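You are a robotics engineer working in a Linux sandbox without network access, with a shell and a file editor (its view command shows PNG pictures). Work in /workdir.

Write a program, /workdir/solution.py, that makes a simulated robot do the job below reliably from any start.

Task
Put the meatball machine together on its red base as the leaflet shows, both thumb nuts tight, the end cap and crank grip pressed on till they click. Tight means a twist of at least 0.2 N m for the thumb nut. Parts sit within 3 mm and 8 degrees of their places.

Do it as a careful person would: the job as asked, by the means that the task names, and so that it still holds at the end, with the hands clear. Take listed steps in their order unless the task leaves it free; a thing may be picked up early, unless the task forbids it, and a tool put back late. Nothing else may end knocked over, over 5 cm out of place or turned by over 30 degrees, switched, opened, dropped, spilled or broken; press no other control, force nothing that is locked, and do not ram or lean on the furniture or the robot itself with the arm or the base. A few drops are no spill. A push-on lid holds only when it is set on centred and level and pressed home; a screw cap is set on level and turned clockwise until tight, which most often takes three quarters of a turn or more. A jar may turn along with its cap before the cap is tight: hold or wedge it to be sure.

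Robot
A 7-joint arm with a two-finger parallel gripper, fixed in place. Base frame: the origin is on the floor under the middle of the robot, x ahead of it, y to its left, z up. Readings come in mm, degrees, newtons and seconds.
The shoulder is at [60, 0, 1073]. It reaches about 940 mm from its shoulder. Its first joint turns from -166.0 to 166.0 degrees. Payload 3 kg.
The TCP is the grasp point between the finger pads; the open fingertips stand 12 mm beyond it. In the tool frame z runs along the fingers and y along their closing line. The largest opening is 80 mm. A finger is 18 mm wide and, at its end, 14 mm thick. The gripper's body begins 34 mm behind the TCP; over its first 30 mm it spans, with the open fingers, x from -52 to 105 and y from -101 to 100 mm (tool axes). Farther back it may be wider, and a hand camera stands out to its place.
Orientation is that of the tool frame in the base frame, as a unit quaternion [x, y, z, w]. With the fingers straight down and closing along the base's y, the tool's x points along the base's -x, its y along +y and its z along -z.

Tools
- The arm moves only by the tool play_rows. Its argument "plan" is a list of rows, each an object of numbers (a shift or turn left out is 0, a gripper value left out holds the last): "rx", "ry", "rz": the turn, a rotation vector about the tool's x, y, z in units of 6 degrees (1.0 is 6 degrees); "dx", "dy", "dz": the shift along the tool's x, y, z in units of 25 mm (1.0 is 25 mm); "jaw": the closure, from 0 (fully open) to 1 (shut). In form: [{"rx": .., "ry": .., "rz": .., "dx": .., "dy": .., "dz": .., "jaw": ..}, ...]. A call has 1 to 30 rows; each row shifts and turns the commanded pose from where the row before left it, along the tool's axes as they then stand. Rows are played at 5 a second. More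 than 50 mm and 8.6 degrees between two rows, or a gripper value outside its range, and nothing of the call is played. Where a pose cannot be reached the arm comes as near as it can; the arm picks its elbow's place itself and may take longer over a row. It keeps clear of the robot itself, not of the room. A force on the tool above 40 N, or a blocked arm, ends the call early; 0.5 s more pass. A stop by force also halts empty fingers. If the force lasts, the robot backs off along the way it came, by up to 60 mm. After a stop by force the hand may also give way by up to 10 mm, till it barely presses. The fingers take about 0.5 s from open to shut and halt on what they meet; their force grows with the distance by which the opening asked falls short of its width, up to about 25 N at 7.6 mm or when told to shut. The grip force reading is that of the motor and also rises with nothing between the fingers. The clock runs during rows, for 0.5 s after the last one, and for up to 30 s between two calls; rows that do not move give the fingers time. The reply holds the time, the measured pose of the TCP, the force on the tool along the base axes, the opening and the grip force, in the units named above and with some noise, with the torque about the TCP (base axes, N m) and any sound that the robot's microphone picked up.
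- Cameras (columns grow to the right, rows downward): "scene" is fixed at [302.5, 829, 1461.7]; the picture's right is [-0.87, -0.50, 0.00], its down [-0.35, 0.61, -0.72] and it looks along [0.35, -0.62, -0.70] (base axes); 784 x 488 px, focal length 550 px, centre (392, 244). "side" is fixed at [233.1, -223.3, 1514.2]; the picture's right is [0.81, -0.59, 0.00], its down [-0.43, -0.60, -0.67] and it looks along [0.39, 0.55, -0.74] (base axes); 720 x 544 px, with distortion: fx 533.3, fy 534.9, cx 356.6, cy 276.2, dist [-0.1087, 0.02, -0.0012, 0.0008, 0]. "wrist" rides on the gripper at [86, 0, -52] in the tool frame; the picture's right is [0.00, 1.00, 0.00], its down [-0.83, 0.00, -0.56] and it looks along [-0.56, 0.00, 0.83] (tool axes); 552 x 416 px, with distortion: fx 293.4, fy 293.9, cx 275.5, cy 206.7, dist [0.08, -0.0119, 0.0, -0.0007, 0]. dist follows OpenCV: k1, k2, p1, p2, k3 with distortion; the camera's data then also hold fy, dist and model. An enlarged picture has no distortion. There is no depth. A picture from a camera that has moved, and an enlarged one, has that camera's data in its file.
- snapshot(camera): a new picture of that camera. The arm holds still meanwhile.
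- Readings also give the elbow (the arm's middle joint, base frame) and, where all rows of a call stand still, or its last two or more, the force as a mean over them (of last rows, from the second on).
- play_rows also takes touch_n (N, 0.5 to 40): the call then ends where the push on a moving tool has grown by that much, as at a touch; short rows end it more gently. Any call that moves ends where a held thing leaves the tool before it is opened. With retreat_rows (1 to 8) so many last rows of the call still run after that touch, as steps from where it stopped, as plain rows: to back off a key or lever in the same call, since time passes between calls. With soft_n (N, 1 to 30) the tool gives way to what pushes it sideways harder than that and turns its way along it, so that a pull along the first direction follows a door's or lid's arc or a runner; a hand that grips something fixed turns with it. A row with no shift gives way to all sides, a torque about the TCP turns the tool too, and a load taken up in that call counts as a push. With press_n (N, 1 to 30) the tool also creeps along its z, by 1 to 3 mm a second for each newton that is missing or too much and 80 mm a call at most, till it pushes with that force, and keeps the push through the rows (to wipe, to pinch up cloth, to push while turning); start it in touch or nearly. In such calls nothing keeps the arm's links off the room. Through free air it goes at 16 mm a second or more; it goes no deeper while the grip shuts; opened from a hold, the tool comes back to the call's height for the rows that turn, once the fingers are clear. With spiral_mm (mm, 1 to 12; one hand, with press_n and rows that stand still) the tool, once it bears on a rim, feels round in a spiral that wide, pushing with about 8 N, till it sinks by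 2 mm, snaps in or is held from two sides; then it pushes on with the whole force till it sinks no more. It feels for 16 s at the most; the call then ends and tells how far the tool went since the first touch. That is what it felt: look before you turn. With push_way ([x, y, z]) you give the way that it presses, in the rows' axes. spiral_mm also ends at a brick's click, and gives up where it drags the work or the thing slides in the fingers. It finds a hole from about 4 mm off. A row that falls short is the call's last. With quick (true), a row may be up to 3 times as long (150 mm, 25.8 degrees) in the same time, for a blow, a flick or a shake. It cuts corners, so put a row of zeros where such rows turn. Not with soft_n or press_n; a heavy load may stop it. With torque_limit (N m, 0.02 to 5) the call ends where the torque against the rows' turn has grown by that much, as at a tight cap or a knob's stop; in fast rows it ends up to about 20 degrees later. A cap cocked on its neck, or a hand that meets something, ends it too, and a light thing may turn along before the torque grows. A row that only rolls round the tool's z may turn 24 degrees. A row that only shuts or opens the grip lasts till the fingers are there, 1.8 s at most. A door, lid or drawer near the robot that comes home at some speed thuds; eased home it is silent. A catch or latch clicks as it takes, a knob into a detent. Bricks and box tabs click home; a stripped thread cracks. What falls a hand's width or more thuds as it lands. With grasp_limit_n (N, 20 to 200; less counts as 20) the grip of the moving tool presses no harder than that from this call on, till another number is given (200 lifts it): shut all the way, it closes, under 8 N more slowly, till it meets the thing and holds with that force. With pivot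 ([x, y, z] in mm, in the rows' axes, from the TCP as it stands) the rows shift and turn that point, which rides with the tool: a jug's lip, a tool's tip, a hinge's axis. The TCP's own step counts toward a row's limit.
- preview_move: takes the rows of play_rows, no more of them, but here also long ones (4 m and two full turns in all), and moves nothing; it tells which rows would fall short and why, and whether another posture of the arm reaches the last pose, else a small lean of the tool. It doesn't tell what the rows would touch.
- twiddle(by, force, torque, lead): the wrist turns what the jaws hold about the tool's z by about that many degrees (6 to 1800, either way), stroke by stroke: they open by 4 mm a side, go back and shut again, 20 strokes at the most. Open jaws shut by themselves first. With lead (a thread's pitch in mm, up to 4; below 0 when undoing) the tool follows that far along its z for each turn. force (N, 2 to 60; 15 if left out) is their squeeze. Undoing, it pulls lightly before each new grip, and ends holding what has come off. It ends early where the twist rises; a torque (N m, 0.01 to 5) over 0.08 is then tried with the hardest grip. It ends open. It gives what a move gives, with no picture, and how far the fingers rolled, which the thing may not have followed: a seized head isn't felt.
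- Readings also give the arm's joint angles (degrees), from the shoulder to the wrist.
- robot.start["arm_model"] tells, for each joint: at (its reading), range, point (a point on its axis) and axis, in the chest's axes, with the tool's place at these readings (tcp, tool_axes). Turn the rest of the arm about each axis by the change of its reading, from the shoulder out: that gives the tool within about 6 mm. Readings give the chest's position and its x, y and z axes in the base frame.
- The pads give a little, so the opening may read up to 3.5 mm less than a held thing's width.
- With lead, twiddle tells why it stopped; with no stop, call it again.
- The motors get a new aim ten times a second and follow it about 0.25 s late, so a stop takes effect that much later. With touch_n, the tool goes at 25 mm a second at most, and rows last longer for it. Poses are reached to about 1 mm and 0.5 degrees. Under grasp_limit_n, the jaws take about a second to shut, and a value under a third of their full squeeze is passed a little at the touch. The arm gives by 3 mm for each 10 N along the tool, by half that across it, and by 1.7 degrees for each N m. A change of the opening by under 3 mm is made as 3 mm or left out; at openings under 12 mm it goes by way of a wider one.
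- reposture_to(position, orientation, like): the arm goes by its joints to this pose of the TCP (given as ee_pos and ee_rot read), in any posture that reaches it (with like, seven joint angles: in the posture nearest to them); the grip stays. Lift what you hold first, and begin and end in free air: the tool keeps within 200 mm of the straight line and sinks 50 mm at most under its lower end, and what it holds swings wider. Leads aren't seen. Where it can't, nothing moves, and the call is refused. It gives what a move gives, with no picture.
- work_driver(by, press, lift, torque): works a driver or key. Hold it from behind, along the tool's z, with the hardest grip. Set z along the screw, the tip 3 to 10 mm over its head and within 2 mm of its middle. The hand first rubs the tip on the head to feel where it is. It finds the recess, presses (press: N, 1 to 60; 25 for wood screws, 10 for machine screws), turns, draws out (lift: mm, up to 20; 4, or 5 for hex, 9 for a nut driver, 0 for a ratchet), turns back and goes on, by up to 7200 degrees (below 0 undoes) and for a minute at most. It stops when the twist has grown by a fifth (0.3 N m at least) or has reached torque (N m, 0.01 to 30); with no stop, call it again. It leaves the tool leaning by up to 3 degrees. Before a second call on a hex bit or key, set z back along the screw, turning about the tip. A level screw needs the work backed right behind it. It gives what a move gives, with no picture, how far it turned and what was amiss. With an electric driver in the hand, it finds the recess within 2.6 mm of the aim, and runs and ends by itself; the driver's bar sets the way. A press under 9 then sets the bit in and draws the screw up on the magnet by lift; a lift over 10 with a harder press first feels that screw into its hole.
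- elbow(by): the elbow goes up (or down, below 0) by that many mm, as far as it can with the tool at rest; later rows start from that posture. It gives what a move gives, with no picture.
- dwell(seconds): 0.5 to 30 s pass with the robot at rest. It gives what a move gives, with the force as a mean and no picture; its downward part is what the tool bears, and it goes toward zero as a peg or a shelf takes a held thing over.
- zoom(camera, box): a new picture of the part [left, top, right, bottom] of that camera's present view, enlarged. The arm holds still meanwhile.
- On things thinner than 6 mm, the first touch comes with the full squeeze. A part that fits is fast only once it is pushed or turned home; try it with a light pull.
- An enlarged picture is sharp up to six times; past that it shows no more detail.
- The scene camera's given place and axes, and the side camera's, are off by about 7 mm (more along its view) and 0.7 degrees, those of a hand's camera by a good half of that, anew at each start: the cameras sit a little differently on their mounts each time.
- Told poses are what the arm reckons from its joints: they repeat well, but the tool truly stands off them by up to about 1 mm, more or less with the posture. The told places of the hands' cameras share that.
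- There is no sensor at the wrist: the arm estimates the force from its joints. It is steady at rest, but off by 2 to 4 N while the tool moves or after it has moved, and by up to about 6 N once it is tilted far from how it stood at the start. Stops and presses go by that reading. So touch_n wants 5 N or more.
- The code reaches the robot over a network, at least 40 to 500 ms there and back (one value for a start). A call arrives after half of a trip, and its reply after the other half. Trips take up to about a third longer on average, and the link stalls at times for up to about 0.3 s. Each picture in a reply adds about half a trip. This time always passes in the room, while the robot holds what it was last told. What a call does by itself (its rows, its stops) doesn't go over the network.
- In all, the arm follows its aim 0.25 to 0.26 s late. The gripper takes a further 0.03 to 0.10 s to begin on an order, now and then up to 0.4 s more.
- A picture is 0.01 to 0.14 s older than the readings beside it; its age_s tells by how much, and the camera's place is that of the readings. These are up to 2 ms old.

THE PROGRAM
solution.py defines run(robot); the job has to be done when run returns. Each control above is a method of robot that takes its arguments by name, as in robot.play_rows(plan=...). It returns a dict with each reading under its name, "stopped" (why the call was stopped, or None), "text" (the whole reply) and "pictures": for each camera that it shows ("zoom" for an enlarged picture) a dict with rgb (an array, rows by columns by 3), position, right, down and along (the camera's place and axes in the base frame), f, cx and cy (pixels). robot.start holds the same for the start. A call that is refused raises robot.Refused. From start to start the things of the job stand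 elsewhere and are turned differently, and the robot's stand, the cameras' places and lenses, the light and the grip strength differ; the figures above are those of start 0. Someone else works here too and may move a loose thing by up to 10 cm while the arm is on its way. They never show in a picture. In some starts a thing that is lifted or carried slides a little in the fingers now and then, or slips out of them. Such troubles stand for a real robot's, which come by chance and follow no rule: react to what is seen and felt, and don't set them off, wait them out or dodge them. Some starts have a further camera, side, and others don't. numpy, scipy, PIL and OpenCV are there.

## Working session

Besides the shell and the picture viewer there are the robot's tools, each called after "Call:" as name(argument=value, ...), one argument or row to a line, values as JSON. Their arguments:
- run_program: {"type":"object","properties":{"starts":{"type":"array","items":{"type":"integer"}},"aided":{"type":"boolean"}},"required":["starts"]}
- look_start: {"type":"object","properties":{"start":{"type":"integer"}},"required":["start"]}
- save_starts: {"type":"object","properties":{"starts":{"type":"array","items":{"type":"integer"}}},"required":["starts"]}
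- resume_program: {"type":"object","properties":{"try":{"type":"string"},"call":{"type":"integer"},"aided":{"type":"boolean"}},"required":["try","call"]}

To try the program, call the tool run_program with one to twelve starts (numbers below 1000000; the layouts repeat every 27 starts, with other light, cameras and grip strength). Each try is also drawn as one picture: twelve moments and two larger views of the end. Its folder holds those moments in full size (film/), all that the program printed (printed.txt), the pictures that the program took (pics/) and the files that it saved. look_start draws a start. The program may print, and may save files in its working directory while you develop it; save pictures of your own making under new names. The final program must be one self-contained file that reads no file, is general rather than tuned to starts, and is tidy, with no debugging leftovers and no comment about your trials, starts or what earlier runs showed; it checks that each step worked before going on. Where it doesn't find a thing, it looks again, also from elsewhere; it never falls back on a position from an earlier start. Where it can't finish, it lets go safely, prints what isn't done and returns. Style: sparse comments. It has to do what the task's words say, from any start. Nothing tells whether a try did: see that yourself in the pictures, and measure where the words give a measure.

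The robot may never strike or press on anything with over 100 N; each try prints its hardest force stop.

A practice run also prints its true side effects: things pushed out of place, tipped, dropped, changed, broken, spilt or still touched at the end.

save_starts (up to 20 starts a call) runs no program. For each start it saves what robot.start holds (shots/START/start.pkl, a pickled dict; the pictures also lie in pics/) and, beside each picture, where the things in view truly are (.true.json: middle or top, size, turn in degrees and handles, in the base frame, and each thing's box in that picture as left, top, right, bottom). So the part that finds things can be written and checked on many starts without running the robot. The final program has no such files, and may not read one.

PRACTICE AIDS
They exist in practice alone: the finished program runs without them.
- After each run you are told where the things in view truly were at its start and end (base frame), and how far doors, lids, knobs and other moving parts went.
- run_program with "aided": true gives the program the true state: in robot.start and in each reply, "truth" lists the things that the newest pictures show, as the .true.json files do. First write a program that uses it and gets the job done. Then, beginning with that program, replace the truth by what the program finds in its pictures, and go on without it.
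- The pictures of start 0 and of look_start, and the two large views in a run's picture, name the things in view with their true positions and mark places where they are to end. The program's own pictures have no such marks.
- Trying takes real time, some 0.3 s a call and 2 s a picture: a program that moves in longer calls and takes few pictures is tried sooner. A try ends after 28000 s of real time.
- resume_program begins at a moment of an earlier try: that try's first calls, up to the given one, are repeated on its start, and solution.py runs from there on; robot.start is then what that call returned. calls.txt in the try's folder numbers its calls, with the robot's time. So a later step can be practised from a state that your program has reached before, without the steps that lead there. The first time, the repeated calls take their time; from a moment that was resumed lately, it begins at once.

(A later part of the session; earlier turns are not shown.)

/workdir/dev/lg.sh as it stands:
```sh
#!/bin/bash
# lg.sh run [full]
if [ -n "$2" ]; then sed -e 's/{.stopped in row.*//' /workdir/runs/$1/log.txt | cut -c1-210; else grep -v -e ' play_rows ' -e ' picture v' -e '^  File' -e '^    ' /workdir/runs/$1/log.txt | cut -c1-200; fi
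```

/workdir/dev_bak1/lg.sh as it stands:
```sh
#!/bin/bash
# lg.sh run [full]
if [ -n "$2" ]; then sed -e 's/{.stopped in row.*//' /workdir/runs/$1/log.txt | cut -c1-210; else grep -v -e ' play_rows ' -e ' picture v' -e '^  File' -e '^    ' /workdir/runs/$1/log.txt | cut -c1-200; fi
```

Call:
resume_program(
  try="012_start5",
  call=278,
  aided=true,
)

```text
start 5: the program ran to its end; ended at 1016 s after 258 calls; force stops 0; side effects: none; picture: runs/015_start5/film.png
truly, at the start (base frame, mm): catch cup middle [358.0, 389.0, 762.0], turned 106.0 degrees; carrier plate middle [468.0, 260.0, 766.0], turned -90.0 degrees; nozzle middle [430.0, 490.0, 768.0], turned -90.0 degrees; die plate middle [650.0, 438.0, 759.0], turned 82.0 degrees; barrel middle [354.0, 509.0, 766.0], turned -37.0 degrees; feed spindle middle [563.0, 420.0, 765.0], turned 143.0 degrees; hopper middle [538.0, 586.0, 765.0], turned -174.0 degrees; bridge bar middle [402.0, 260.0, 766.0], turned -90.0 degrees; bearing bush middle [691.0, 82.0, 762.0], turned -157.0 degrees; crank middle [390.0, 109.0, 767.0], turned 141.0 degrees; thumb nut middle [552.0, 78.0, 757.0], turned 101.0 degrees; thumb nut middle [638.0, 17.0, 757.0], turned 123.0 degrees; end cap middle [430.0, -40.0, 758.0], turned -90.0 degrees; crank grip middle [564.0, 16.0, 761.0], turned 66.0 degrees; machine base middle [575.0, 260.0, 844.0], turned -90.0 degrees; blue work board middle [540.0, 260.0, 760.0], turned -90.0 degrees
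truly, at the end (base frame, mm): catch cup middle [575.0, 261.0, 783.0], turned 177.0 degrees; carrier plate middle [575.0, 259.0, 826.0], turned 90.0 degrees; nozzle middle [575.0, 260.0, 830.0], turned -134.0 degrees; barrel middle [576.0, 259.0, 865.0], turned 9.0 degrees; feed spindle middle [576.0, 260.0, 904.0], turned -89.0 degrees; hopper middle [576.0, 259.0, 898.0], turned -35.0 degrees; bridge bar middle [575.0, 260.0, 922.0], turned 90.0 degrees; bearing bush middle [575.0, 260.0, 933.0], turned -110.0 degrees; crank middle [575.0, 227.0, 960.0], turned -90.0 degrees; thumb nut middle [575.0, 194.0, 933.0], turned 57.0 degrees; thumb nut middle [574.0, 326.0, 933.0], turned 46.0 degrees; end cap middle [430.0, -40.0, 758.0], turned -90.0 degrees; crank grip middle [565.0, 16.0, 761.0], turned 66.0 degrees; machine base middle [575.0, 260.0, 844.0], turned -90.0 degrees; blue work board middle [540.0, 260.0, 760.0], turned -90.0 degrees; machine leaflet middle [872.0, 266.0, 873.0], turned -98.0 degrees
crank: the hand can't get over the feed spindle
crank: the hand can't get over the feed spindle
crank: the hand can't get over the feed spindle
crank: the hand can't get over the feed spindle
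crank: the hand can't get over the feed spindle
crank: the hand can't get over the feed spindle
crank: the hand can't get over the feed spindle
crank: the hand can't get over the feed spindle
crank: the hand can't get over the feed spindle
crank: the hand can't get over the feed spindle
crank: the hand can't get over the feed spindle
crank: the hand can't get over the feed spindle
crank: the hand can't get over the feed spindle
Stopped: the crank couldn't be fitted.
Not fitted: crank, end cap, crank grip.
fitted 11 robot 1016 s, real 2139 s
```

```bash
cd /workdir && dev/lg.sh 015_start5 f | head -230 | cut -c1-200
```

```text
[278 546s/470] RESUMED /workdir/runs/012_start5/state0278.pkl
[278 546s/470] ADVANCE thumb nut 1 grip force 0.0
[278 546s/470]   TAKE thumb nut 1 final cost 1.7 w 24.6 open 39 tau 0 (181.5 -23.0 -1.0 | 2.9 0.4 yaw 89) q [   6.   14.    2.  138.    5.   28. -131.]
[279 548s/472]     play_rows 1 {} (1.0 -1.1 254.7 | 2.4 -9.9 yaw -75) F [ 1.  -2.6 -0.4] Tz -0.22 w 39.1  
[280 552s/476]     reposture_to 0 {} (186.9 -22.7 231.2 | -2.7 -0.4 yaw 44) F [ 1.2 -1.   0.2] Tz 0.06 w 39.1  {'dq': np.float64(0.5), 'q': array([   7.,   -2.,    1.,  135.,    4.,   47., -129.])}
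[281 554s/478]     reposture_to 0 {} (186.9 -22.5 101.8 | -2.7 -0.4 yaw 44) F [-0.6  0.2 -0.6] Tz -0.06 w 39.1  {'dq': np.float64(0.3), 'q': array([   6.,   14.,    2.,  138.,    5.,   28., -130.])}
[282 554s/478]     picture v001 f 1108
[282 554s/478]   resting 65 64 64 (181.0 -23.4 -2.3 | 0.0 -0.1 yaw 89) err [-1.4 -0.3 -2. ] tilt 0
[283 557s/481]     play_rows 12 {'touch_n': 8} (181.0 -23.9 42.7 | -0.2 0.2 yaw 44) F [ 0.  -1.3  0.5] Tz 0.06 w 39.1  
[284 557s/482]     picture v002 f 822
[284 557s/482]   resting 66 66 66 (180.7 -23.5 -2.3 | 0.0 -0.1 yaw 89) err [-1.7 -0.4 -2. ] tilt 0
[285 559s/483]     play_rows 1 {'touch_n': 8} (181.0 -23.7 39.0 | -0.3 0.2 yaw 44) F [ 1.1 -2.   1.1] Tz -0.02 w 39.1  
[286 562s/485]     play_rows 8 {'touch_n': 8} (180.7 -23.5 14.6 | -0.3 0.2 yaw 44) F [ 1.8 -1.5  2.4] Tz 0.11 w 39.1  
[287 563s/486]     play_rows 1 {} (180.7 -23.7 14.7 | -0.3 0.2 yaw 44) F [ 1.8 -1.6  2.4] Tz 0.11 w 25.1  
[288 566s/490]     play_rows 10 {'touch_n': 15} (181.4 -23.5 63.5 | -0.2 0.2 yaw 44) F [ 0.6 -0.7 -2.4] Tz -0.1 w 25.1  
[288 566s/490]   grasped w 25.1 force 31.2
[289 566s/491]     picture v003 f 610
[289 566s/491]   hold q 76 76 moved [-0.2 -0.8 -1.3] rot [ 0.2  0.3 -0. ] (180.7 -22.9 47.3 | 0.1 -0.5 yaw 89) err [-1.7 -0.8 -1.4] tilt 0
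[290 568s/494]     reposture_to 0 {} (180.9 -23.8 193.1 | -0.3 0.2 yaw 44) F [ 0.5 -0.6 -0.9] Tz -0.1 w 25.1  {'dq': np.float64(0.8), 'q': array([   7.,    2.,    2.,  137.,    0.,   41., -125.])}
[291 570s/497]     reposture_to 0 {} (67.5 0.2 244.0 | 0.2 -0.3 yaw 75) F [ 0.8 -1.5  0.6] Tz -0.04 w 25.1  {'dq': np.float64(8.2), 'q': array([  12.,    6.,    8.,  123.,   -1.,   52., -144.])}
[291 570s/497]   brought, open 41 (67.5 0.2 244.0 | 0.2 -0.3 yaw 75) q [  12.    6.    8.  123.   -1.   52. -144.]
[292 570s/498]     picture v004 f 393
[292 570s/498]   hold q 71 71 moved [ 0.1 -0.2  0.3] rot [-0.   0.3  0. ] (66.6 0.4 227.5 | -0.2 -0.3 yaw 120) err [-0.9 -1.2 -1.3] tilt 0
[292 570s/498]   sight True 0.53/3409 moved [-0.3  0.4  0.4] total [-0.3  0.4  0.4] 0.1
[292 570s/498]   gates (66.0 0.0 189.0 | 0.0 -0.0 yaw 120)
[293 573s/502]     play_rows 1 {'touch_n': 8} (66.4 0.2 243.5 | 0.1 -0.3 yaw 75) F [-0.1 -2.2  1. ] Tz 0.04 w 25.1  
[294 576s/506]     play_rows 7 {'touch_n': 8} (67.4 0.4 212.7 | -0.0 -0.6 yaw 75) F [-0.1 -1.8  0.7] Tz 0.08 w 25.1  
[295 576s/507]     picture v005 f 507
[295 576s/507]   hold q 72 73 moved [-0.1  0.1 -0.3] rot [-0.1 -0.  -0. ] (66.4 0.3 196.5 | -0.1 0.0 yaw 120) err [-1.4 -0.7 -1. ] tilt 1
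[295 576s/507]   sight True 0.54/5418 moved [-0.  -0.1  0.1] total [-0.3  0.3  0.5] 0.1
[295 576s/507]   gates (66.0 0.0 189.0 | 0.0 -0.0 yaw 120)
[296 579s/514]     play_rows 6 {'touch_n': 8} (67.2 0.8 203.0 | 0.0 -0.5 yaw 75) F [-0.9 -2.7  5.7] Tz 0.0 w 25.1  
[297 581s/524]     play_rows 3 {'touch_n': 8} (67.1 1.2 202.9 | -0.0 -0.6 yaw 75) F [ 0.6 -0.7  0.1] Tz -0.06 w 25.1 stopped in row 3: TOUCH 
[297 581s/524]   LOWER short 4.7 (66.1 1.2 186.6 | -0.1 0.0 yaw 120)
[298 582s/529]     play_rows 1 {} (67.1 1.2 202.9 | -0.0 -0.6 yaw 75) F [ 0.7 -0.8  0.1] Tz -0.06 w 25.1  
[299 584s/540]     play_rows 4 {'press_n': 5} (66.7 -0.1 201.9 | -0.2 -0.5 yaw -21) F [-0.5  0.8  4.6] Tz 0.05 w 25.1  
[299 584s/540]       TEXT ft_torque: [0.21, 0.18, 0.05] / width: 25.1 / grasp_force: 31.4
[299 584s/540]   EASED (66.8 0.7 185.6 | -0.3 0.7 yaw 24)
[300 585s/547]     play_rows 4 {'touch_n': 15} (67.5 0.3 215.7 | -0.3 -0.5 yaw -21) F [ 1.5 -0.2 -1. ] Tz -0.16 w 25.1  
[301 585s/548]     picture v006 f 382
[301 585s/548]   hold q 73 73 moved [-0.2  0.4  0.2] rot [-0.1 -1.2 -0. ] (67.1 0.8 199.2 | 0.9 0.5 yaw 24) err [-1.7  1.6 -1.1] tilt 2
[301 585s/548]   sight True 0.57/2478 moved [ 0.6 -0.1 -0.5] total [0.3 0.3 0. ] -0.0
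[301 585s/548]   gates (66.0 0.0 189.0 | 0.0 -0.1 yaw 24)
[302 588s/552]     play_rows 2 {'touch_n': 8} (66.7 0.4 210.5 | 0.5 -0.3 yaw -21) F [1.  0.1 1.3] Tz 0.05 w 25.1  
[303 589s/553]     play_rows 1 {} (66.0 -1.3 211.5 | 0.5 -0.3 yaw -21) F [ 2.1 -0.2  0.9] Tz -0.01 w 25.1  
[304 589s/554]     picture v007 f 510
[304 589s/554]   hold q 71 71 moved [-0.3 -0.  -0.5] rot [ 0.  -0.4 -0. ] (65.6 -0.6 195.5 | 0.5 0.1 yaw 24) err [-1.7  0.9 -1.3] tilt 1
[304 589s/555]   sight True 0.58/4517 moved [-0.3  0.  -0. ] total [-0.   0.3 -0. ] -0.1
[304 589s/555]   gates (66.0 0.0 189.0 | 0.0 -0.1 yaw 24)
[305 592s/564]     play_rows 6 {'touch_n': 8} (66.0 -0.7 202.8 | 0.7 0.0 yaw -21) F [-0.3 -2.   5.1] Tz 0.11 w 25.1  
[306 594s/575]     play_rows 3 {'touch_n': 8} (65.7 0.0 196.7 | 0.7 0.0 yaw -21) F [1.8 2.4 4.5] Tz 0.12 w 25.1  
[306 594s/575]   LOWER short -1.2 (65.4 0.8 180.7 | 0.2 -0.2 yaw 24)
[307 595s/583]     play_rows 1 {} (65.6 0.0 196.7 | 0.7 0.0 yaw -21) F [ 0.8 -0.3  0.9] Tz 0.11 w 41.0  
[308 598s/586]     play_rows 10 {'touch_n': 8} (66.7 -0.0 242.9 | 0.7 0.0 yaw -21) F [ 0.2 -1.  -2.1] Tz -0.15 w 41.0  
[309 598s/587]     picture v008 f 403
[309 598s/587]   sight True 0.53/2732 moved [0.3 0.1 0.2] total [0.3 0.3 0.2] -0.1
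[309 598s/587]   INSPECT thumb nut 1 up 5.7 q 64 66 69 (66.2 -0.2 181.4 | -0.9 0.5 yaw 24) err [-0.1  0.4 -0.3] tilt 0 [([575.0, 194.0, 939.0], 33.0), ([638.0, 17.0, 757.0], 123.0)]
[309 598s/587] ADVANCE thumb nut 1 grip force 0.2
[310 600s/589]     play_rows 1 {} (66.3 -0.2 242.5 | 0.7 0.0 yaw -21) F [ 0.2 -1.1 -1.9] Tz -0.16 w 33.8  
[311 605s/593]     reposture_to 0 {} (65.9 0.1 236.4 | 0.0 -0.3 yaw -165) F [ 0.  -2.1  0. ] Tz -0.09 w 33.8  {'dq': np.float64(3.9), 'q': array([ 24.,   6.,  -4., 124.,   1.,  50.,  95.])}
[312 605s/594]     picture v009 f 403
[312 605s/595]   sight True 0.63/759 moved [-0.1 -0.1 -0.3] total [ 0.3  0.2 -0.1] -0.1
[312 605s/595]   INSPECT thumb nut 1 up 5.7 q 23 57 58 (65.7 -0.1 181.4 | 1.2 -0.2 yaw 24) err [-0.4  0.3 -0.5] tilt 0 [([575.0, 194.0, 939.0], 33.0), ([638.0, 17.0, 757.0], 123.0)]
[313 610s/599]     play_rows 14 {'touch_n': 8} (66.3 -0.3 196.5 | 0.0 -0.3 yaw -165) F [ 0.8 -0.2  1.1] Tz 0.03 w 33.8  
[314 613s/602]     play_rows 13 {} (66.1 -0.4 196.4 | -0.0 0.1 yaw 126) F [ 1.  -0.9  0. ] Tz -0.03 w 33.8  
[315 614s/609]     play_rows 1 {} (66.3 -0.5 196.7 | -0.0 0.1 yaw 125) F [-0.5  0.6  0.9] Tz 0.01 w 25.1  
[316 618s/636]     play_rows 13 {'torque_limit': 0.25} (66.6 -0.6 195.9 | -0.0 0.2 yaw -170) F [ 1.2 -1.4  0.2] Tz 0.02 w 25.1  
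[317 619s/641]     play_rows 1 {} (66.4 -0.1 196.5 | -0.0 0.2 yaw -170) F [ 1.2 -1.1  0.9] Tz -0.04 w 34.2  
[318 620s/643]     play_rows 1 {} (66.4 -0.3 195.5 | -0.0 0.2 yaw -170) F [ 1.  -1.8  0.4] Tz 0.0 w 34.2  
[319 624s/646]     play_rows 13 {} (66.1 -0.3 195.9 | 0.1 0.1 yaw 126) F [ 0.8 -3.1 -0.2] Tz -0.06 w 34.2  
[320 625s/651]     play_rows 1 {} (66.2 -0.2 195.8 | 0.1 0.1 yaw 125) F [-0.3 -2.6  0. ] Tz -0.02 w 25.1  
[321 629s/692]     play_rows 13 {'torque_limit': 0.25} (66.0 -0.7 195.0 | 0.2 -0.3 yaw -170) F [-4.1 -3.8  0.8] Tz -0.04 w 25.1  
[322 631s/699]     play_rows 1 {} (65.8 -0.5 195.9 | 0.1 -0.2 yaw -170) F [ 0.6 -1.2 -0.9] Tz -0.13 w 34.2  
[323 632s/700]     play_rows 1 {} (65.9 -0.7 194.9 | 0.2 -0.2 yaw -170) F [ 0.9 -0.8 -0.4] Tz -0.12 w 34.2  
[324 636s/704]     play_rows 13 {} (66.1 -0.6 195.0 | -0.0 -0.1 yaw 126) F [ 1.4 -1.6 -0.5] Tz -0.06 w 34.2  
[325 637s/711]     play_rows 1 {} (66.2 -0.4 195.1 | -0.0 -0.1 yaw 125) F [ 2.  -1.3  0.3] Tz 0.04 w 25.1  
[326 640s/738]     play_rows 13 {'torque_limit': 0.25} (66.1 -0.5 194.2 | 0.1 -0.2 yaw -169) F [-3.6 -2.3  2.2] Tz -0.01 w 25.1  
[327 642s/744]     play_rows 1 {} (66.0 -0.1 194.7 | 0.0 0.3 yaw -170) F [ 1.1 -1.4 -1. ] Tz 0.04 w 33.8  
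[328 643s/745]     play_rows 1 {} (66.0 -0.1 194.7 | 0.0 0.3 yaw -170) F [ 1.2 -1.4 -1. ] Tz 0.04 w 33.8  
[329 647s/748]     play_rows 13 {} (66.4 0.4 193.9 | 0.1 -0.0 yaw 126) F [-0.2 -2.7 -0.3] Tz -0.18 w 33.8  
[330 648s/755]     play_rows 1 {} (66.2 0.1 194.2 | 0.1 -0.0 yaw 126) F [ 0.2 -4.3  0.7] Tz -0.1 w 24.7  
[331 653s/795]     play_rows 13 {'torque_limit': 0.25} (66.0 -0.7 193.6 | -0.0 -0.1 yaw -169) F [2.6 0.  1.6] Tz 0.0 w 24.7  
[332 654s/801]     play_rows 1 {} (66.0 0.4 194.3 | -0.0 -0.1 yaw -169) F [ 1.2 -2.2  0.5] Tz 0.01 w 34.6  
[333 655s/802]     play_rows 1 {} (66.3 0.4 193.3 | -0.0 -0.1 yaw -169) F [ 0.7 -0.9  0.2] Tz 0.1 w 34.6  
[334 659s/805]     play_rows 13 {} (66.7 0.2 193.8 | 0.0 0.2 yaw 126) F [ 0.6 -1.8 -0.9] Tz 0.09 w 34.6  
[335 660s/813]     play_rows 1 {} (66.5 0.0 193.8 | 0.1 0.1 yaw 126) F [-0.5  0.  -1.1] Tz 0.19 w 24.7  
[336 663s/847]     play_rows 13 {'torque_limit': 0.25} (66.0 -0.8 192.7 | -0.0 -0.1 yaw -169) F [-2.2 -3.5 -0.4] Tz 0.0 w 24.7  
[337 666s/860]     play_rows 1 {} (66.0 -0.7 192.8 | -0.0 -0.1 yaw -169) F [-0.1 -2.5 -0.5] Tz 0.01 w 34.6  
[338 667s/861]     play_rows 1 {} (66.0 -0.8 192.7 | -0.0 -0.1 yaw -169) F [-0.2 -2.5 -0.4] Tz 0.01 w 34.6  
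[339 670s/865]     play_rows 13 {} (66.5 0.2 192.7 | -0.2 0.1 yaw 126) F [ 1.6 -1.3 -1.4] Tz 0.08 w 34.6  
[340 671s/871]     play_rows 1 {} (66.3 0.1 192.8 | -0.1 0.0 yaw 126) F [ 1.1 -1.7 -0.9] Tz 0.1 w 25.1  
[341 675s/903]     play_rows 13 {'torque_limit': 0.25} (65.9 -0.7 191.9 | -0.1 -0.0 yaw -169) F [-3.3 -0.9  0.6] Tz 0.08 w 25.1  
[342 677s/911]     play_rows 1 {} (65.9 -0.7 191.9 | -0.1 -0.0 yaw -169) F [ 0.8 -1.5  0.4] Tz 0.06 w 33.8  
[343 678s/912]     play_rows 1 {} (66.9 -0.2 192.1 | -0.2 0.0 yaw -169) F [-0.3 -1.2  0.1] Tz 0.06 w 33.8  
[344 681s/915]     play_rows 13 {} (66.1 0.0 192.2 | -0.3 -0.2 yaw 126) F [ 0.5 -3.4  0.4] Tz -0.03 w 33.8  
[345 683s/922]     play_rows 1 {} (66.3 -0.2 192.0 | 0.1 -0.0 yaw 125) F [-0.6 -2.5  1. ] Tz -0.08 w 25.1  
[346 688s/971]     play_rows 13 {'torque_limit': 0.25} (66.1 -0.6 191.2 | -0.1 0.2 yaw -169) F [-2.2 -4.1  0.4] Tz 0.04 w 25.1  
[347 689s/976]     play_rows 1 {} (66.7 -0.1 191.5 | -0.1 0.2 yaw -169) F [ 1.1 -1.4  1.4] Tz -0.02 w 34.2  
[348 690s/978]     play_rows 1 {} (66.7 -0.1 190.7 | -0.1 0.2 yaw -169) F [ 1.2 -1.4  1.2] Tz 0.07 w 34.2  
[349 693s/981]     play_rows 13 {} (66.1 -0.2 191.3 | 0.2 0.0 yaw 126) F [ 0.3 -0.7  0.3] Tz -0.09 w 34.2  
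[350 695s/987]     play_rows 1 {} (66.3 -0.1 191.3 | 0.2 0.0 yaw 126) F [ 0.  -1.7  0.3] Tz -0.02 w 25.1  
[351 696s/1004]     play_rows 13 {'torque_limit': 0.25} (66.9 -0.4 190.9 | -0.1 -0.2 yaw 52) F [-1.6 -1.7  1.1] Tz -0.13 w 24.7 stopped in row 5: the torque grew by the amount asked 
[352 698s/1013]     play_rows 1 {} (67.2 -0.2 191.1 | -0.1 -0.2 yaw 52) F [ 0.4 -1.8  0.8] Tz -0.06 w 34.6  
[353 699s/1014]     play_rows 1 {} (67.1 -0.2 191.0 | -0.1 -0.2 yaw 52) F [ 0.4 -1.8  0.8] Tz -0.06 w 34.6  
[354 700s/1016]     play_rows 4 {} (67.1 -0.1 190.6 | -0.2 -0.2 yaw 130) F [ 0.3 -0.8 -0.3] Tz 0.0 w 34.6  
[355 702s/1023]     play_rows 1 {} (66.9 -0.5 191.1 | -0.3 -0.3 yaw 130) F [-0.1  0.9  0.9] Tz 0.16 w 25.1  
[356 703s/1031]     play_rows 1 {} (67.0 -0.6 191.1 | -0.3 -0.4 yaw 125) F [-4.8 -1.8  1.1] Tz 0.15 w 25.1  
[357 704s/1040]     play_rows 1 {} (66.7 0.0 191.1 | -0.3 -0.4 yaw 120) F [ 0.3  1.2 -0.1] Tz 0.14 w 25.1  
[358 705s/1048]     play_rows 1 {} (66.9 -0.2 191.1 | -0.2 -0.2 yaw 115) F [-1.3  0.7  0.5] Tz -0.02 w 24.7  
[359 706s/1057]     play_rows 1 {} (66.9 -0.2 191.1 | -0.2 -0.2 yaw 110) F [-0.4  1.3  0.3] Tz 0.27 w 24.7  
[360 711s/1097]     play_rows 12 {'torque_limit': 0.25} (67.7 -0.2 191.2 | -0.2 0.0 yaw -170) F [-4.2 -3.2  0.7] Tz 0.1 w 24.7  
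[361 712s/1103]     play_rows 1 {} (67.1 0.6 191.1 | -0.0 -0.1 yaw -170) F [ 1.7 -2.   0.8] Tz 0.0 w 34.6  
[362 713s/1104]     play_rows 1 {} (67.1 0.6 191.1 | -0.0 0.1 yaw -170) F [ 1.7 -2.   0.7] Tz 0.0 w 34.6  
[363 716s/1108]     play_rows 13 {} (66.8 0.4 191.0 | -0.1 -0.3 yaw 126) F [ 1.2 -1.6  0.1] Tz -0.02 w 34.6  
[364 718s/1114]     play_rows 1 {} (66.2 0.0 191.0 | -0.1 -0.4 yaw 126) F [-1.  -0.6  0.7] Tz 0.11 w 24.7  
[365 719s/1124]     play_rows 13 {'torque_limit': 0.25} (66.3 -0.1 191.1 | -0.0 -0.4 yaw 124) F [-1.3 -0.8  1.6] Tz -0.07 w 25.1 stopped in row 2: the torque grew by the amount asked 
[366 720s/1131]     play_rows 1 {} (66.3 -0.1 191.0 | -0.0 -0.4 yaw 123) F [ 0.  -1.8  1. ] Tz 0.03 w 33.8  
[367 721s/1132]     play_rows 1 {} (66.3 -0.1 191.1 | -0.0 -0.4 yaw 123) F [ 0.  -1.8  0.9] Tz 0.03 w 33.8  
[368 722s/1133]     play_rows 1 {} (66.0 -0.2 191.1 | 0.0 -0.4 yaw 131) F [ 1.4 -2.6 -0.3] Tz -0.16 w 33.8  
[369 724s/1139]     play_rows 1 {} (66.2 -0.2 191.1 | 0.0 -0.4 yaw 131) F [ 2.  -2.2 -0.3] Tz -0.2 w 24.7  
[370 725s/1147]     play_rows 1 {} (66.2 -0.1 191.1 | 0.0 -0.4 yaw 127) F [ 1.7 -2.3 -0.5] Tz 0.25 w 24.7  
[371 726s/1155]     play_rows 1 {} (66.3 -0.1 191.1 | -0.0 -0.4 yaw 122) F [ 0.6 -1.3  0.4] Tz 0.19 w 25.1  
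[372 727s/1162]     play_rows 1 {} (66.3 0.1 191.1 | -0.0 -0.4 yaw 117) F [ 1.2 -2.   0. ] Tz 0.14 w 25.1  
[373 728s/1170]     play_rows 1 {} (66.3 0.2 191.0 | -0.0 -0.5 yaw 112) F [ 0.4 -0.5  2.2] Tz 0.1 w 25.1  
[374 729s/1180]     play_rows 12 {'torque_limit': 0.25} (66.6 0.3 191.0 | -0.1 -0.5 yaw 90) F [ 0.4 -1.6  0.5] Tz 0.0 w 24.7 stopped in row 3: the torque grew by the amount asked 
[375 730s/1187]     play_rows 1 {} (66.6 0.3 191.0 | -0.1 -0.5 yaw 90) F [-0.1 -2.4  0.3] Tz 0.01 w 34.6  
[376 732s/1188]     play_rows 1 {} (66.6 0.3 191.0 | -0.1 -0.5 yaw 90) F [-0.1 -2.4  0.3] Tz 0.01 w 34.6  
[377 733s/1189]     play_rows 2 {} (66.7 0.3 190.9 | -0.1 -0.6 yaw 131) F [-1.4 -0.9  0.7] Tz 0.03 w 34.6  
[378 734s/1195]     play_rows 1 {} (66.2 0.0 190.9 | -0.1 -0.6 yaw 130) F [-1.1 -0.4  0.7] Tz -0.13 w 25.1  
[379 735s/1204]     play_rows 1 {} (66.3 -0.1 190.9 | -0.1 -0.6 yaw 125) F [ 0.6 -2.1  0.2] Tz -0.04 w 25.1  
[380 736s/1213]     play_rows 1 {} (66.3 0.0 190.9 | 0.0 -0.5 yaw 121) F [ 2.5 -1.6 -1.4] Tz 0.08 w 24.7  
[381 737s/1222]     play_rows 1 {} (66.3 0.1 190.9 | -0.1 -0.6 yaw 116) F [-0.8 -3.2  0.2] Tz 0.15 w 24.7  
[382 738s/1231]     play_rows 1 {} (66.4 0.2 190.9 | -0.1 -0.4 yaw 111) F [-0.3 -3.   2.2] Tz 0.17 w 24.7  
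[383 739s/1241]     play_rows 12 {'torque_limit': 0.25} (66.5 0.3 191.0 | -0.1 -0.4 yaw 99) F [ 0.9 -2.1  1.4] Tz 0.11 w 24.7 stopped in row 2: the torque grew by the amount asked 
[384 741s/1247]     play_rows 1 {} (66.5 0.3 190.9 | -0.1 -0.4 yaw 98) F [ 0.5 -2.1  0.4] Tz 0.13 w 34.6  
[385 742s/1248]     play_rows 1 {} (66.6 0.3 191.0 | -0.1 -0.4 yaw 98) F [ 0.4 -2.1  0.4] Tz 0.13 w 34.6  
[386 743s/1250]     play_rows 2 {} (66.3 0.2 190.8 | -0.1 -0.5 yaw 131) F [ 0.8 -1.6  1.8] Tz -0.01 w 34.6  
[387 744s/1258]     play_rows 1 {} (66.3 0.0 190.9 | -0.1 -0.6 yaw 131) F [-0.3 -2.2  3.4] Tz -0.16 w 24.7  
[388 745s/1268]     play_rows 1 {} (66.4 0.0 190.9 | -0.1 -0.4 yaw 126) F [-0.2 -2.5  0.4] Tz 0.34 w 24.7  
[389 746s/1277]     play_rows 1 {} (66.4 0.0 190.9 | -0.1 -0.3 yaw 121) F [-0.9 -2.3  0.8] Tz 0.19 w 25.1  
[390 747s/1287]     play_rows 1 {} (66.4 0.1 190.9 | -0.1 -0.3 yaw 116) F [ 1.1 -2.5  1.3] Tz 0.16 w 25.1  
[391 748s/1297]     play_rows 1 {} (66.5 0.2 190.9 | -0.1 -0.4 yaw 111) F [ 0.4 -2.9  0.8] Tz 0.21 w 25.1  
[392 750s/1303]     play_rows 1 {} (66.5 0.1 190.9 | 0.0 -0.3 yaw 111) F [-0.4 -2.2  0.2] Tz -0.1 w 33.8  
[393 753s/1305]     play_rows 10 {'touch_n': 15} (67.0 0.1 236.8 | 0.0 -0.3 yaw 111) F [ 1.  -1.  -1.9] Tz -0.09 w 33.8  
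[394 753s/1306]     picture v010 f 390
[394 753s/1306]   sight True 0.46/1764 moved [0.2 0.6 0.2] total [0.5 0.8 0.1] 0.1
[394 753s/1306]   INSPECT thumb nut 1 up -0.1 q 54 25 55 (65.8 -0.1 175.6 | 0.2 -0.7 yaw 24) err [-0.2  1.  -0.2] tilt 0 [([575.0, 194.0, 933.0], 57.0), ([638.0, 17.0, 757.0], 123.0)]
[394 753s/1306] ADVANCE thumb nut 2 grip force 0.1
[394 753s/1306]   TAKE thumb nut 2 final cost 1.4 w 24.6 open 39 tau 0 (242.2 61.5 -0.9 | 2.0 1.9 yaw 90) q [   0.   25.    1.  119.    3.   38. -136.]
[395 755s/1308]     play_rows 1 {} (66.7 -0.7 236.6 | 0.0 -0.3 yaw 110) F [-0.6 -1.1 -1.8] Tz -0.09 w 39.1  
[396 757s/1309]     reposture_to 0 {} (66.6 -1.2 297.0 | -0.1 -0.3 yaw 110) F [ 1.  -0.5  0.1] Tz -0.02 w 39.1  {'dq': np.float64(0.3), 'q': array([  -8.,    2.,   29.,  120.,   -1.,   59., -179.])}
[397 759s/1311]     reposture_to 0 {} (245.6 64.5 100.8 | -2.0 -2.2 yaw 45) F [-0.4 -2.2  1. ] Tz 0.09 w 39.1  {'dq': np.float64(2.3), 'q': array([  -2.,   25.,    3.,  119.,    1.,   38., -135.])}
[398 759s/1312]     picture v011 f 1100
[398 759s/1312]   resting 61 61 61 (241.5 61.5 -1.8 | 0.0 -0.1 yaw 90) err [-1.4 -0.4 -1.5] tilt 0
[399 763s/1314]     play_rows 12 {'touch_n': 8} (241.6 61.3 43.9 | -0.1 0.1 yaw 45) F [ 0.9 -1.4  2.3] Tz 0.18 w 39.1  
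[400 763s/1315]     picture v012 f 827
[400 763s/1315]   resting 62 62 60 (241.4 61.4 -1.9 | 0.0 -0.1 yaw 90) err [-1.6 -0.5 -1.6] tilt 0
[401 764s/1316]     play_rows 1 {'touch_n': 8} (241.7 61.3 39.5 | -0.1 0.1 yaw 45) F [ 1.7 -1.9  2.4] Tz 0.1 w 39.1  
[402 767s/1318]     play_rows 9 {'touch_n': 8} (242.3 61.1 15.5 | -0.1 0.1 yaw 45) F [-0.2 -1.5  2.4] Tz 0.01 w 39.1  
[403 768s/1320]     play_rows 1 {} (242.2 61.0 15.6 | -0.1 0.1 yaw 45) F [-0.3 -1.6  2.3] Tz 0.01 w 24.7  
[404 771s/1328]     play_rows 10 {'touch_n': 15} (241.8 60.8 65.5 | -0.1 0.1 yaw 45) F [ 0.3 -2.4 -1.2] Tz 0.02 w 24.7  
[404 771s/1328]   grasped w 24.7 force 31.0
[405 771s/1329]     picture v013 f 610
[405 771s/1329]   hold q 71 71 moved [-0.2 -0.6 -0.6] rot [ 0.   0.3 -0. ] (241.2 61.1 48.6 | -0.0 -0.4 yaw 90) err [-0.8 -0.7 -1.1] tilt 0
[406 775s/1333]     reposture_to 0 {} (-64.5 0.4 303.7 | 0.1 -0.3 yaw 60) F [ 0.2 -1.6  1.6] Tz 0.09 w 24.7  {'dq': np.float64(0.2), 'q': array([  32.,   12.,   -0.,  106.,    0.,   63., -118.])}
[407 777s/1336]     reposture_to 0 {} (-64.9 -0.3 244.7 | 0.1 -0.3 yaw 60) F [ 1.1 -2.9 -0.8] Tz 0.04 w 24.7  {'dq': np.float64(0.4), 'q': array([  32.,   15.,    0.,  110.,    0.,   55., -118.])}
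[407 777s/1336]   brought, open 40 (-64.9 -0.3 244.7 | 0.1 -0.3 yaw 60) q [  32.   15.    0.  110.    0.   55. -118.]
[408 777s/1337]     picture v014 f 394
[408 777s/1337]   hold q 72 72 moved [ 0.2 -0.5  0. ] rot [0.  0.5 0. ] (-65.8 0.3 227.8 | -0.4 -0.4 yaw 105) err [-0.9 -0.7 -1. ] tilt 0
[408 777s/1337]   sight True 0.47/1815 moved [-0.1 -0.9 -0.1] total [ 0.5 -0.  -0.1] 0.2
[408 777s/1337]   gates (-66.0 0.0 189.0 | 0.0 0.0 yaw 105)
[409 779s/1339]     play_rows 1 {'touch_n': 8} (-65.3 -0.5 244.9 | -0.4 -0.5 yaw 60) F [ 0.4 -2.9  1.1] Tz 0.08 w 24.7  
[410 781s/1342]     play_rows 7 {'touch_n': 8} (-64.6 -0.5 213.3 | -0.4 -0.4 yaw 60) F [ 0.1 -1.4  0.8] Tz -0.1 w 24.7  
[411 781s/1343]     picture v015 f 508
[411 781s/1343]   hold q 70 70 moved [-0.1 -0.1  0.1] rot [-0.1 -0.2  0. ] (-65.7 -0.0 196.3 | 0.1 -0.1 yaw 105) err [-0.8 -0.  -1.7] tilt 1
[411 781s/1344]   sight True 0.50/2737 moved [ 0.1 -0.3 -0.2] total [ 0.5 -0.3 -0.3] 0.1
[411 781s/1344]   gates (-66.0 0.0 189.0 | 0.0 0.0 yaw 105)
[412 784s/1350]     play_rows 6 {'touch_n': 8} (-65.1 -0.6 203.9 | -0.4 -0.4 yaw 60) F [ 0.3 -2.1  5.1] Tz 0.15 w 24.7  
[413 786s/1358]     play_rows 3 {'touch_n': 8} (-65.4 -0.8 203.5 | -0.3 -0.5 yaw 60) F [-0.4 -2.   0.1] Tz 0.1 w 24.7 stopped in row 3: TOUCH 
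[413 786s/1358]   LOWER short 4.6 (-66.5 -0.4 186.5 | -0.0 -0.1 yaw 105)
[414 787s/1362]     play_rows 1 {} (-65.4 -0.8 203.6 | -0.4 -0.4 yaw 60) F [-0.4 -1.9  0.1] Tz 0.1 w 24.7  
[415 789s/1371]     play_rows 4 {'press_n': 5} (-65.8 -0.1 197.8 | -0.4 -0.4 yaw -36) F [1.1 0.  2.9] Tz 0.04 w 24.7  
[415 789s/1371]       TEXT ft_torque: [0.32, 0.13, 0.04] / width: 24.7 / grasp_force: 30.9
[415 789s/1371]   EASED (-65.3 0.7 180.8 | -0.1 0.8 yaw 9)
[416 790s/1379]     play_rows 1 {} (-65.2 -0.7 196.9 | -0.3 -0.6 yaw -36) F [ 1.3 -2.4 -0.3] Tz -0.01 w 39.5  
[417 793s/1397]     play_rows 10 {'touch_n': 8} (-64.5 -1.7 243.5 | -0.3 -0.6 yaw -36) F [-0.1 -2.7 -1.8] Tz -0.13 w 39.5  
[418 793s/1400]     picture v016 f 389
[418 793s/1400]   sight True 0.51/1453 moved [0.3 0.7 0.6] total [0.9 0.4 0.3] 0.7
[418 793s/1400]   INSPECT thumb nut 2 up 5.8 q 63 69 70 (-65.9 -0.3 181.5 | -1.0 0.8 yaw 8) err [ 0.4  0.6 -0.1] tilt 0 [([575.0, 194.0, 933.0], 57.0), ([574.0, 326.0, 939.0], 42.0)]
[418 793s/1400] ADVANCE thumb nut 2 grip force 0.0
[419 795s/1411]     play_rows 1 {} (-65.0 -1.7 244.0 | -0.3 -0.6 yaw -37) F [ 0.3 -2.2 -1.7] Tz -0.13 w 33.4  
[420 799s/1433]     reposture_to 0 {} (-65.3 -0.7 237.6 | -0.1 -0.2 yaw -150) F [ 0.2 -1.4  0.4] Tz -0.03 w 33.4  {'dq': np.float64(0.8), 'q': array([ 33.,  15.,  -1., 111.,   1.,  54.,  91.])}
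[421 799s/1435]     picture v017 f 378
[421 799s/1435]   sight True 0.51/2690 moved [ 0.1 -0.8 -0.3] total [ 1.  -0.4  0.1] 0.4
[421 799s/1435]   INSPECT thumb nut 2 up 5.7 q 21 57 58 (-66.3 -0.1 181.4 | 1.0 0.5 yaw 9) err [ 0.3  0.3 -0.4] tilt 0 [([575.0, 194.0, 933.0], 57.0), ([574.0, 326.0, 939.0], 42.0)]
[422 804s/1461]     play_rows 14 {'touch_n': 8} (-65.7 -0.5 196.7 | -0.2 -0.2 yaw -150) F [0.5 0.  2.5] Tz 0.11 w 33.4  
[423 807s/1478]     play_rows 12 {} (-65.6 -0.0 196.9 | 0.2 -0.1 yaw 137) F [-0.8 -1.5  1.3] Tz -0.14 w 33.4  
[424 808s/1484]     play_rows 1 {} (-65.8 -0.3 196.8 | 0.2 -0.1 yaw 137) F [ 0.1 -2.7  1. ] Tz 0.0 w 25.1  
[425 812s/1509]     play_rows 12 {'torque_limit': 0.25} (-65.6 -0.4 196.0 | -0.1 0.2 yaw -150) F [ 0.8 -1.5 -0.2] Tz 0.07 w 25.1  
[426 813s/1515]     play_rows 1 {} (-65.8 -0.2 197.3 | -0.1 0.2 yaw -150) F [ 0.7 -2.8 -0.6] Tz 0.03 w 33.8  
[427 814s/1516]     play_rows 1 {} (-65.6 -0.3 195.8 | -0.1 0.2 yaw -150) F [ 1.2 -1.9 -0.5] Tz 0.0 w 33.8  
[428 817s/1519]     play_rows 12 {} (-65.6 -0.1 196.2 | 0.3 -0.1 yaw 137) F [ 0.5 -1.2 -0.9] Tz 0.0 w 33.8  
[429 819s/1525]     play_rows 1 {} (-65.6 -0.1 195.9 | 0.2 -0.1 yaw 137) F [ 1.  -2.1  0.8] Tz -0.1 w 25.1  
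[430 824s/1562]     play_rows 12 {'torque_limit': 0.25} (-65.8 -0.4 195.3 | 0.0 0.2 yaw -149) F [-1.9 -0.3 -0.4] Tz -0.08 w 24.7  
[431 825s/1568]     play_rows 1 {} (-65.7 0.1 196.0 | 0.0 0.2 yaw -150) F [-0.6 -1.4  0.1] Tz -0.03 w 33.8  
[432 826s/1569]     play_rows 1 {} (-65.7 -0.2 195.0 | 0.0 0.2 yaw -150) F [ 0.3 -1.   0.6] Tz 0.07 w 33.8  
[433 830s/1572]     play_rows 12 {} (-65.9 0.1 195.9 | 0.1 -0.1 yaw 137) F [ 1.5 -1.2  0.8] Tz -0.19 w 33.8  
[434 831s/1577]     play_rows 1 {} (-65.9 -0.1 195.6 | -0.0 -0.2 yaw 137) F [ 0.3 -1.9  1. ] Tz -0.15 w 24.7  
[435 836s/1609]     play_rows 12 {'torque_limit': 0.25} (-66.0 -0.3 194.6 | 0.1 -0.2 yaw -150) F [ 0.7 -1.4 -2.3] Tz 0.05 w 24.7  
[436 837s/1615]     play_rows 1 {} (-66.4 -0.2 195.5 | 0.0 -0.1 yaw -150) F [-1.2 -2.   0. ] Tz -0.03 w 33.8  
[437 838s/1616]     play_rows 1 {} (-66.3 -0.4 194.3 | 0.1 -0.2 yaw -150) F [-1.3 -1.9  0.4] Tz -0.03 w 33.8  
[438 841s/1619]     play_rows 12 {} (-65.9 -0.0 194.3 | -0.1 0.2 yaw 138) F [ 0.5 -1.2  0.5] Tz -0.15 w 33.8  
[439 843s/1625]     play_rows 1 {} (-66.0 -0.1 194.3 | -0.0 0.1 yaw 137) F [ 0.  -2.4  0. ] Tz -0.11 w 25.1  
[440 848s/1667]     play_rows 12 {'torque_limit': 0.25} (-66.1 -0.5 193.5 | -0.1 -0.2 yaw -150) F [-1.5 -2.2  0. ] Tz 0.08 w 25.1  
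[441 850s/1672]     play_rows 1 {} (-65.9 -0.3 194.5 | 0.1 -0.2 yaw -150) F [ 0.  -1.6  0.8] Tz -0.11 w 34.2  
[442 851s/1673]     play_rows 1 {} (-65.9 -0.5 193.1 | 0.1 -0.2 yaw -150) F [-0.4 -2.4  0.1] Tz -0.02 w 34.2  
[443 854s/1677]     play_rows 12 {} (-66.0 0.1 194.0 | 0.1 0.1 yaw 138) F [ 0.6 -1.4  0.4] Tz -0.08 w 34.2  
[444 855s/1683]     play_rows 1 {} (-65.8 -0.0 194.0 | 0.1 0.1 yaw 137) F [ 0.5  0.  -0.5] Tz 0.03 w 24.7  
[445 859s/1714]     play_rows 12 {'torque_limit': 0.25} (-65.9 -0.3 193.3 | 0.1 -0.2 yaw -150) F [ 0.  -2.2  1.4] Tz -0.06 w 24.7  
[446 860s/1722]     play_rows 1 {} (-65.9 -0.3 193.3 | 0.1 -0.2 yaw -150) F [ 0.3 -2.   1.1] Tz -0.04 w 34.6  
[447 861s/1723]     play_rows 1 {} (-65.9 -0.3 193.4 | 0.1 -0.2 yaw -150) F [ 0.4 -2.1  1.1] Tz -0.05 w 34.6  
[448 864s/1726]     play_rows 12 {} (-65.8 -0.2 192.8 | 0.0 0.2 yaw 137) F [-1.2 -0.6  0.8] Tz 0.04 w 34.6  
[449 865s/1731]     play_rows 1 {} (-65.8 -0.3 192.9 | -0.1 0.2 yaw 137) F [-0.9 -0.8  0.4] Tz 0.01 w 25.1  
[450 870s/1765]     play_rows 12 {'torque_limit': 0.25} (-65.7 -0.2 192.2 | -0.2 0.2 yaw -150) F [-0.1 -1.1  1.5] Tz -0.02 w 25.1  
[451 872s/1771]     play_rows 1 {} (-65.8 0.2 192.7 | -0.1 -0.3 yaw -150) F [ 0.3 -1.3  1.3] Tz 0.19 w 34.2  
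[452 873s/1772]     play_rows 1 {} (-65.8 0.2 191.8 | -0.1 -0.3 yaw -150) F [ 0.4 -3.   1.3] Tz 0.07 w 34.2  
[453 876s/1775]     play_rows 12 {} (-66.2 -0.6 192.4 | -0.2 0.1 yaw 137) F [-0.3 -3.   1. ] Tz 0.04 w 34.2  
[454 877s/1781]     play_rows 1 {} (-65.8 -0.2 192.0 | -0.1 0.2 yaw 137) F [-0.1 -3.2  1.7] Tz 0.07 w 24.7  
[455 881s/1813]     play_rows 12 {'torque_limit': 0.25} (-66.0 -0.2 191.0 | -0.1 0.1 yaw -150) F [ 1.  -1.7  0.2] Tz -0.04 w 24.7  
[456 883s/1820]     play_rows 1 {} (-66.1 0.3 191.8 | -0.1 0.1 yaw -150) F [ 0.6 -1.1 -1.8] Tz -0.01 w 34.6  
```

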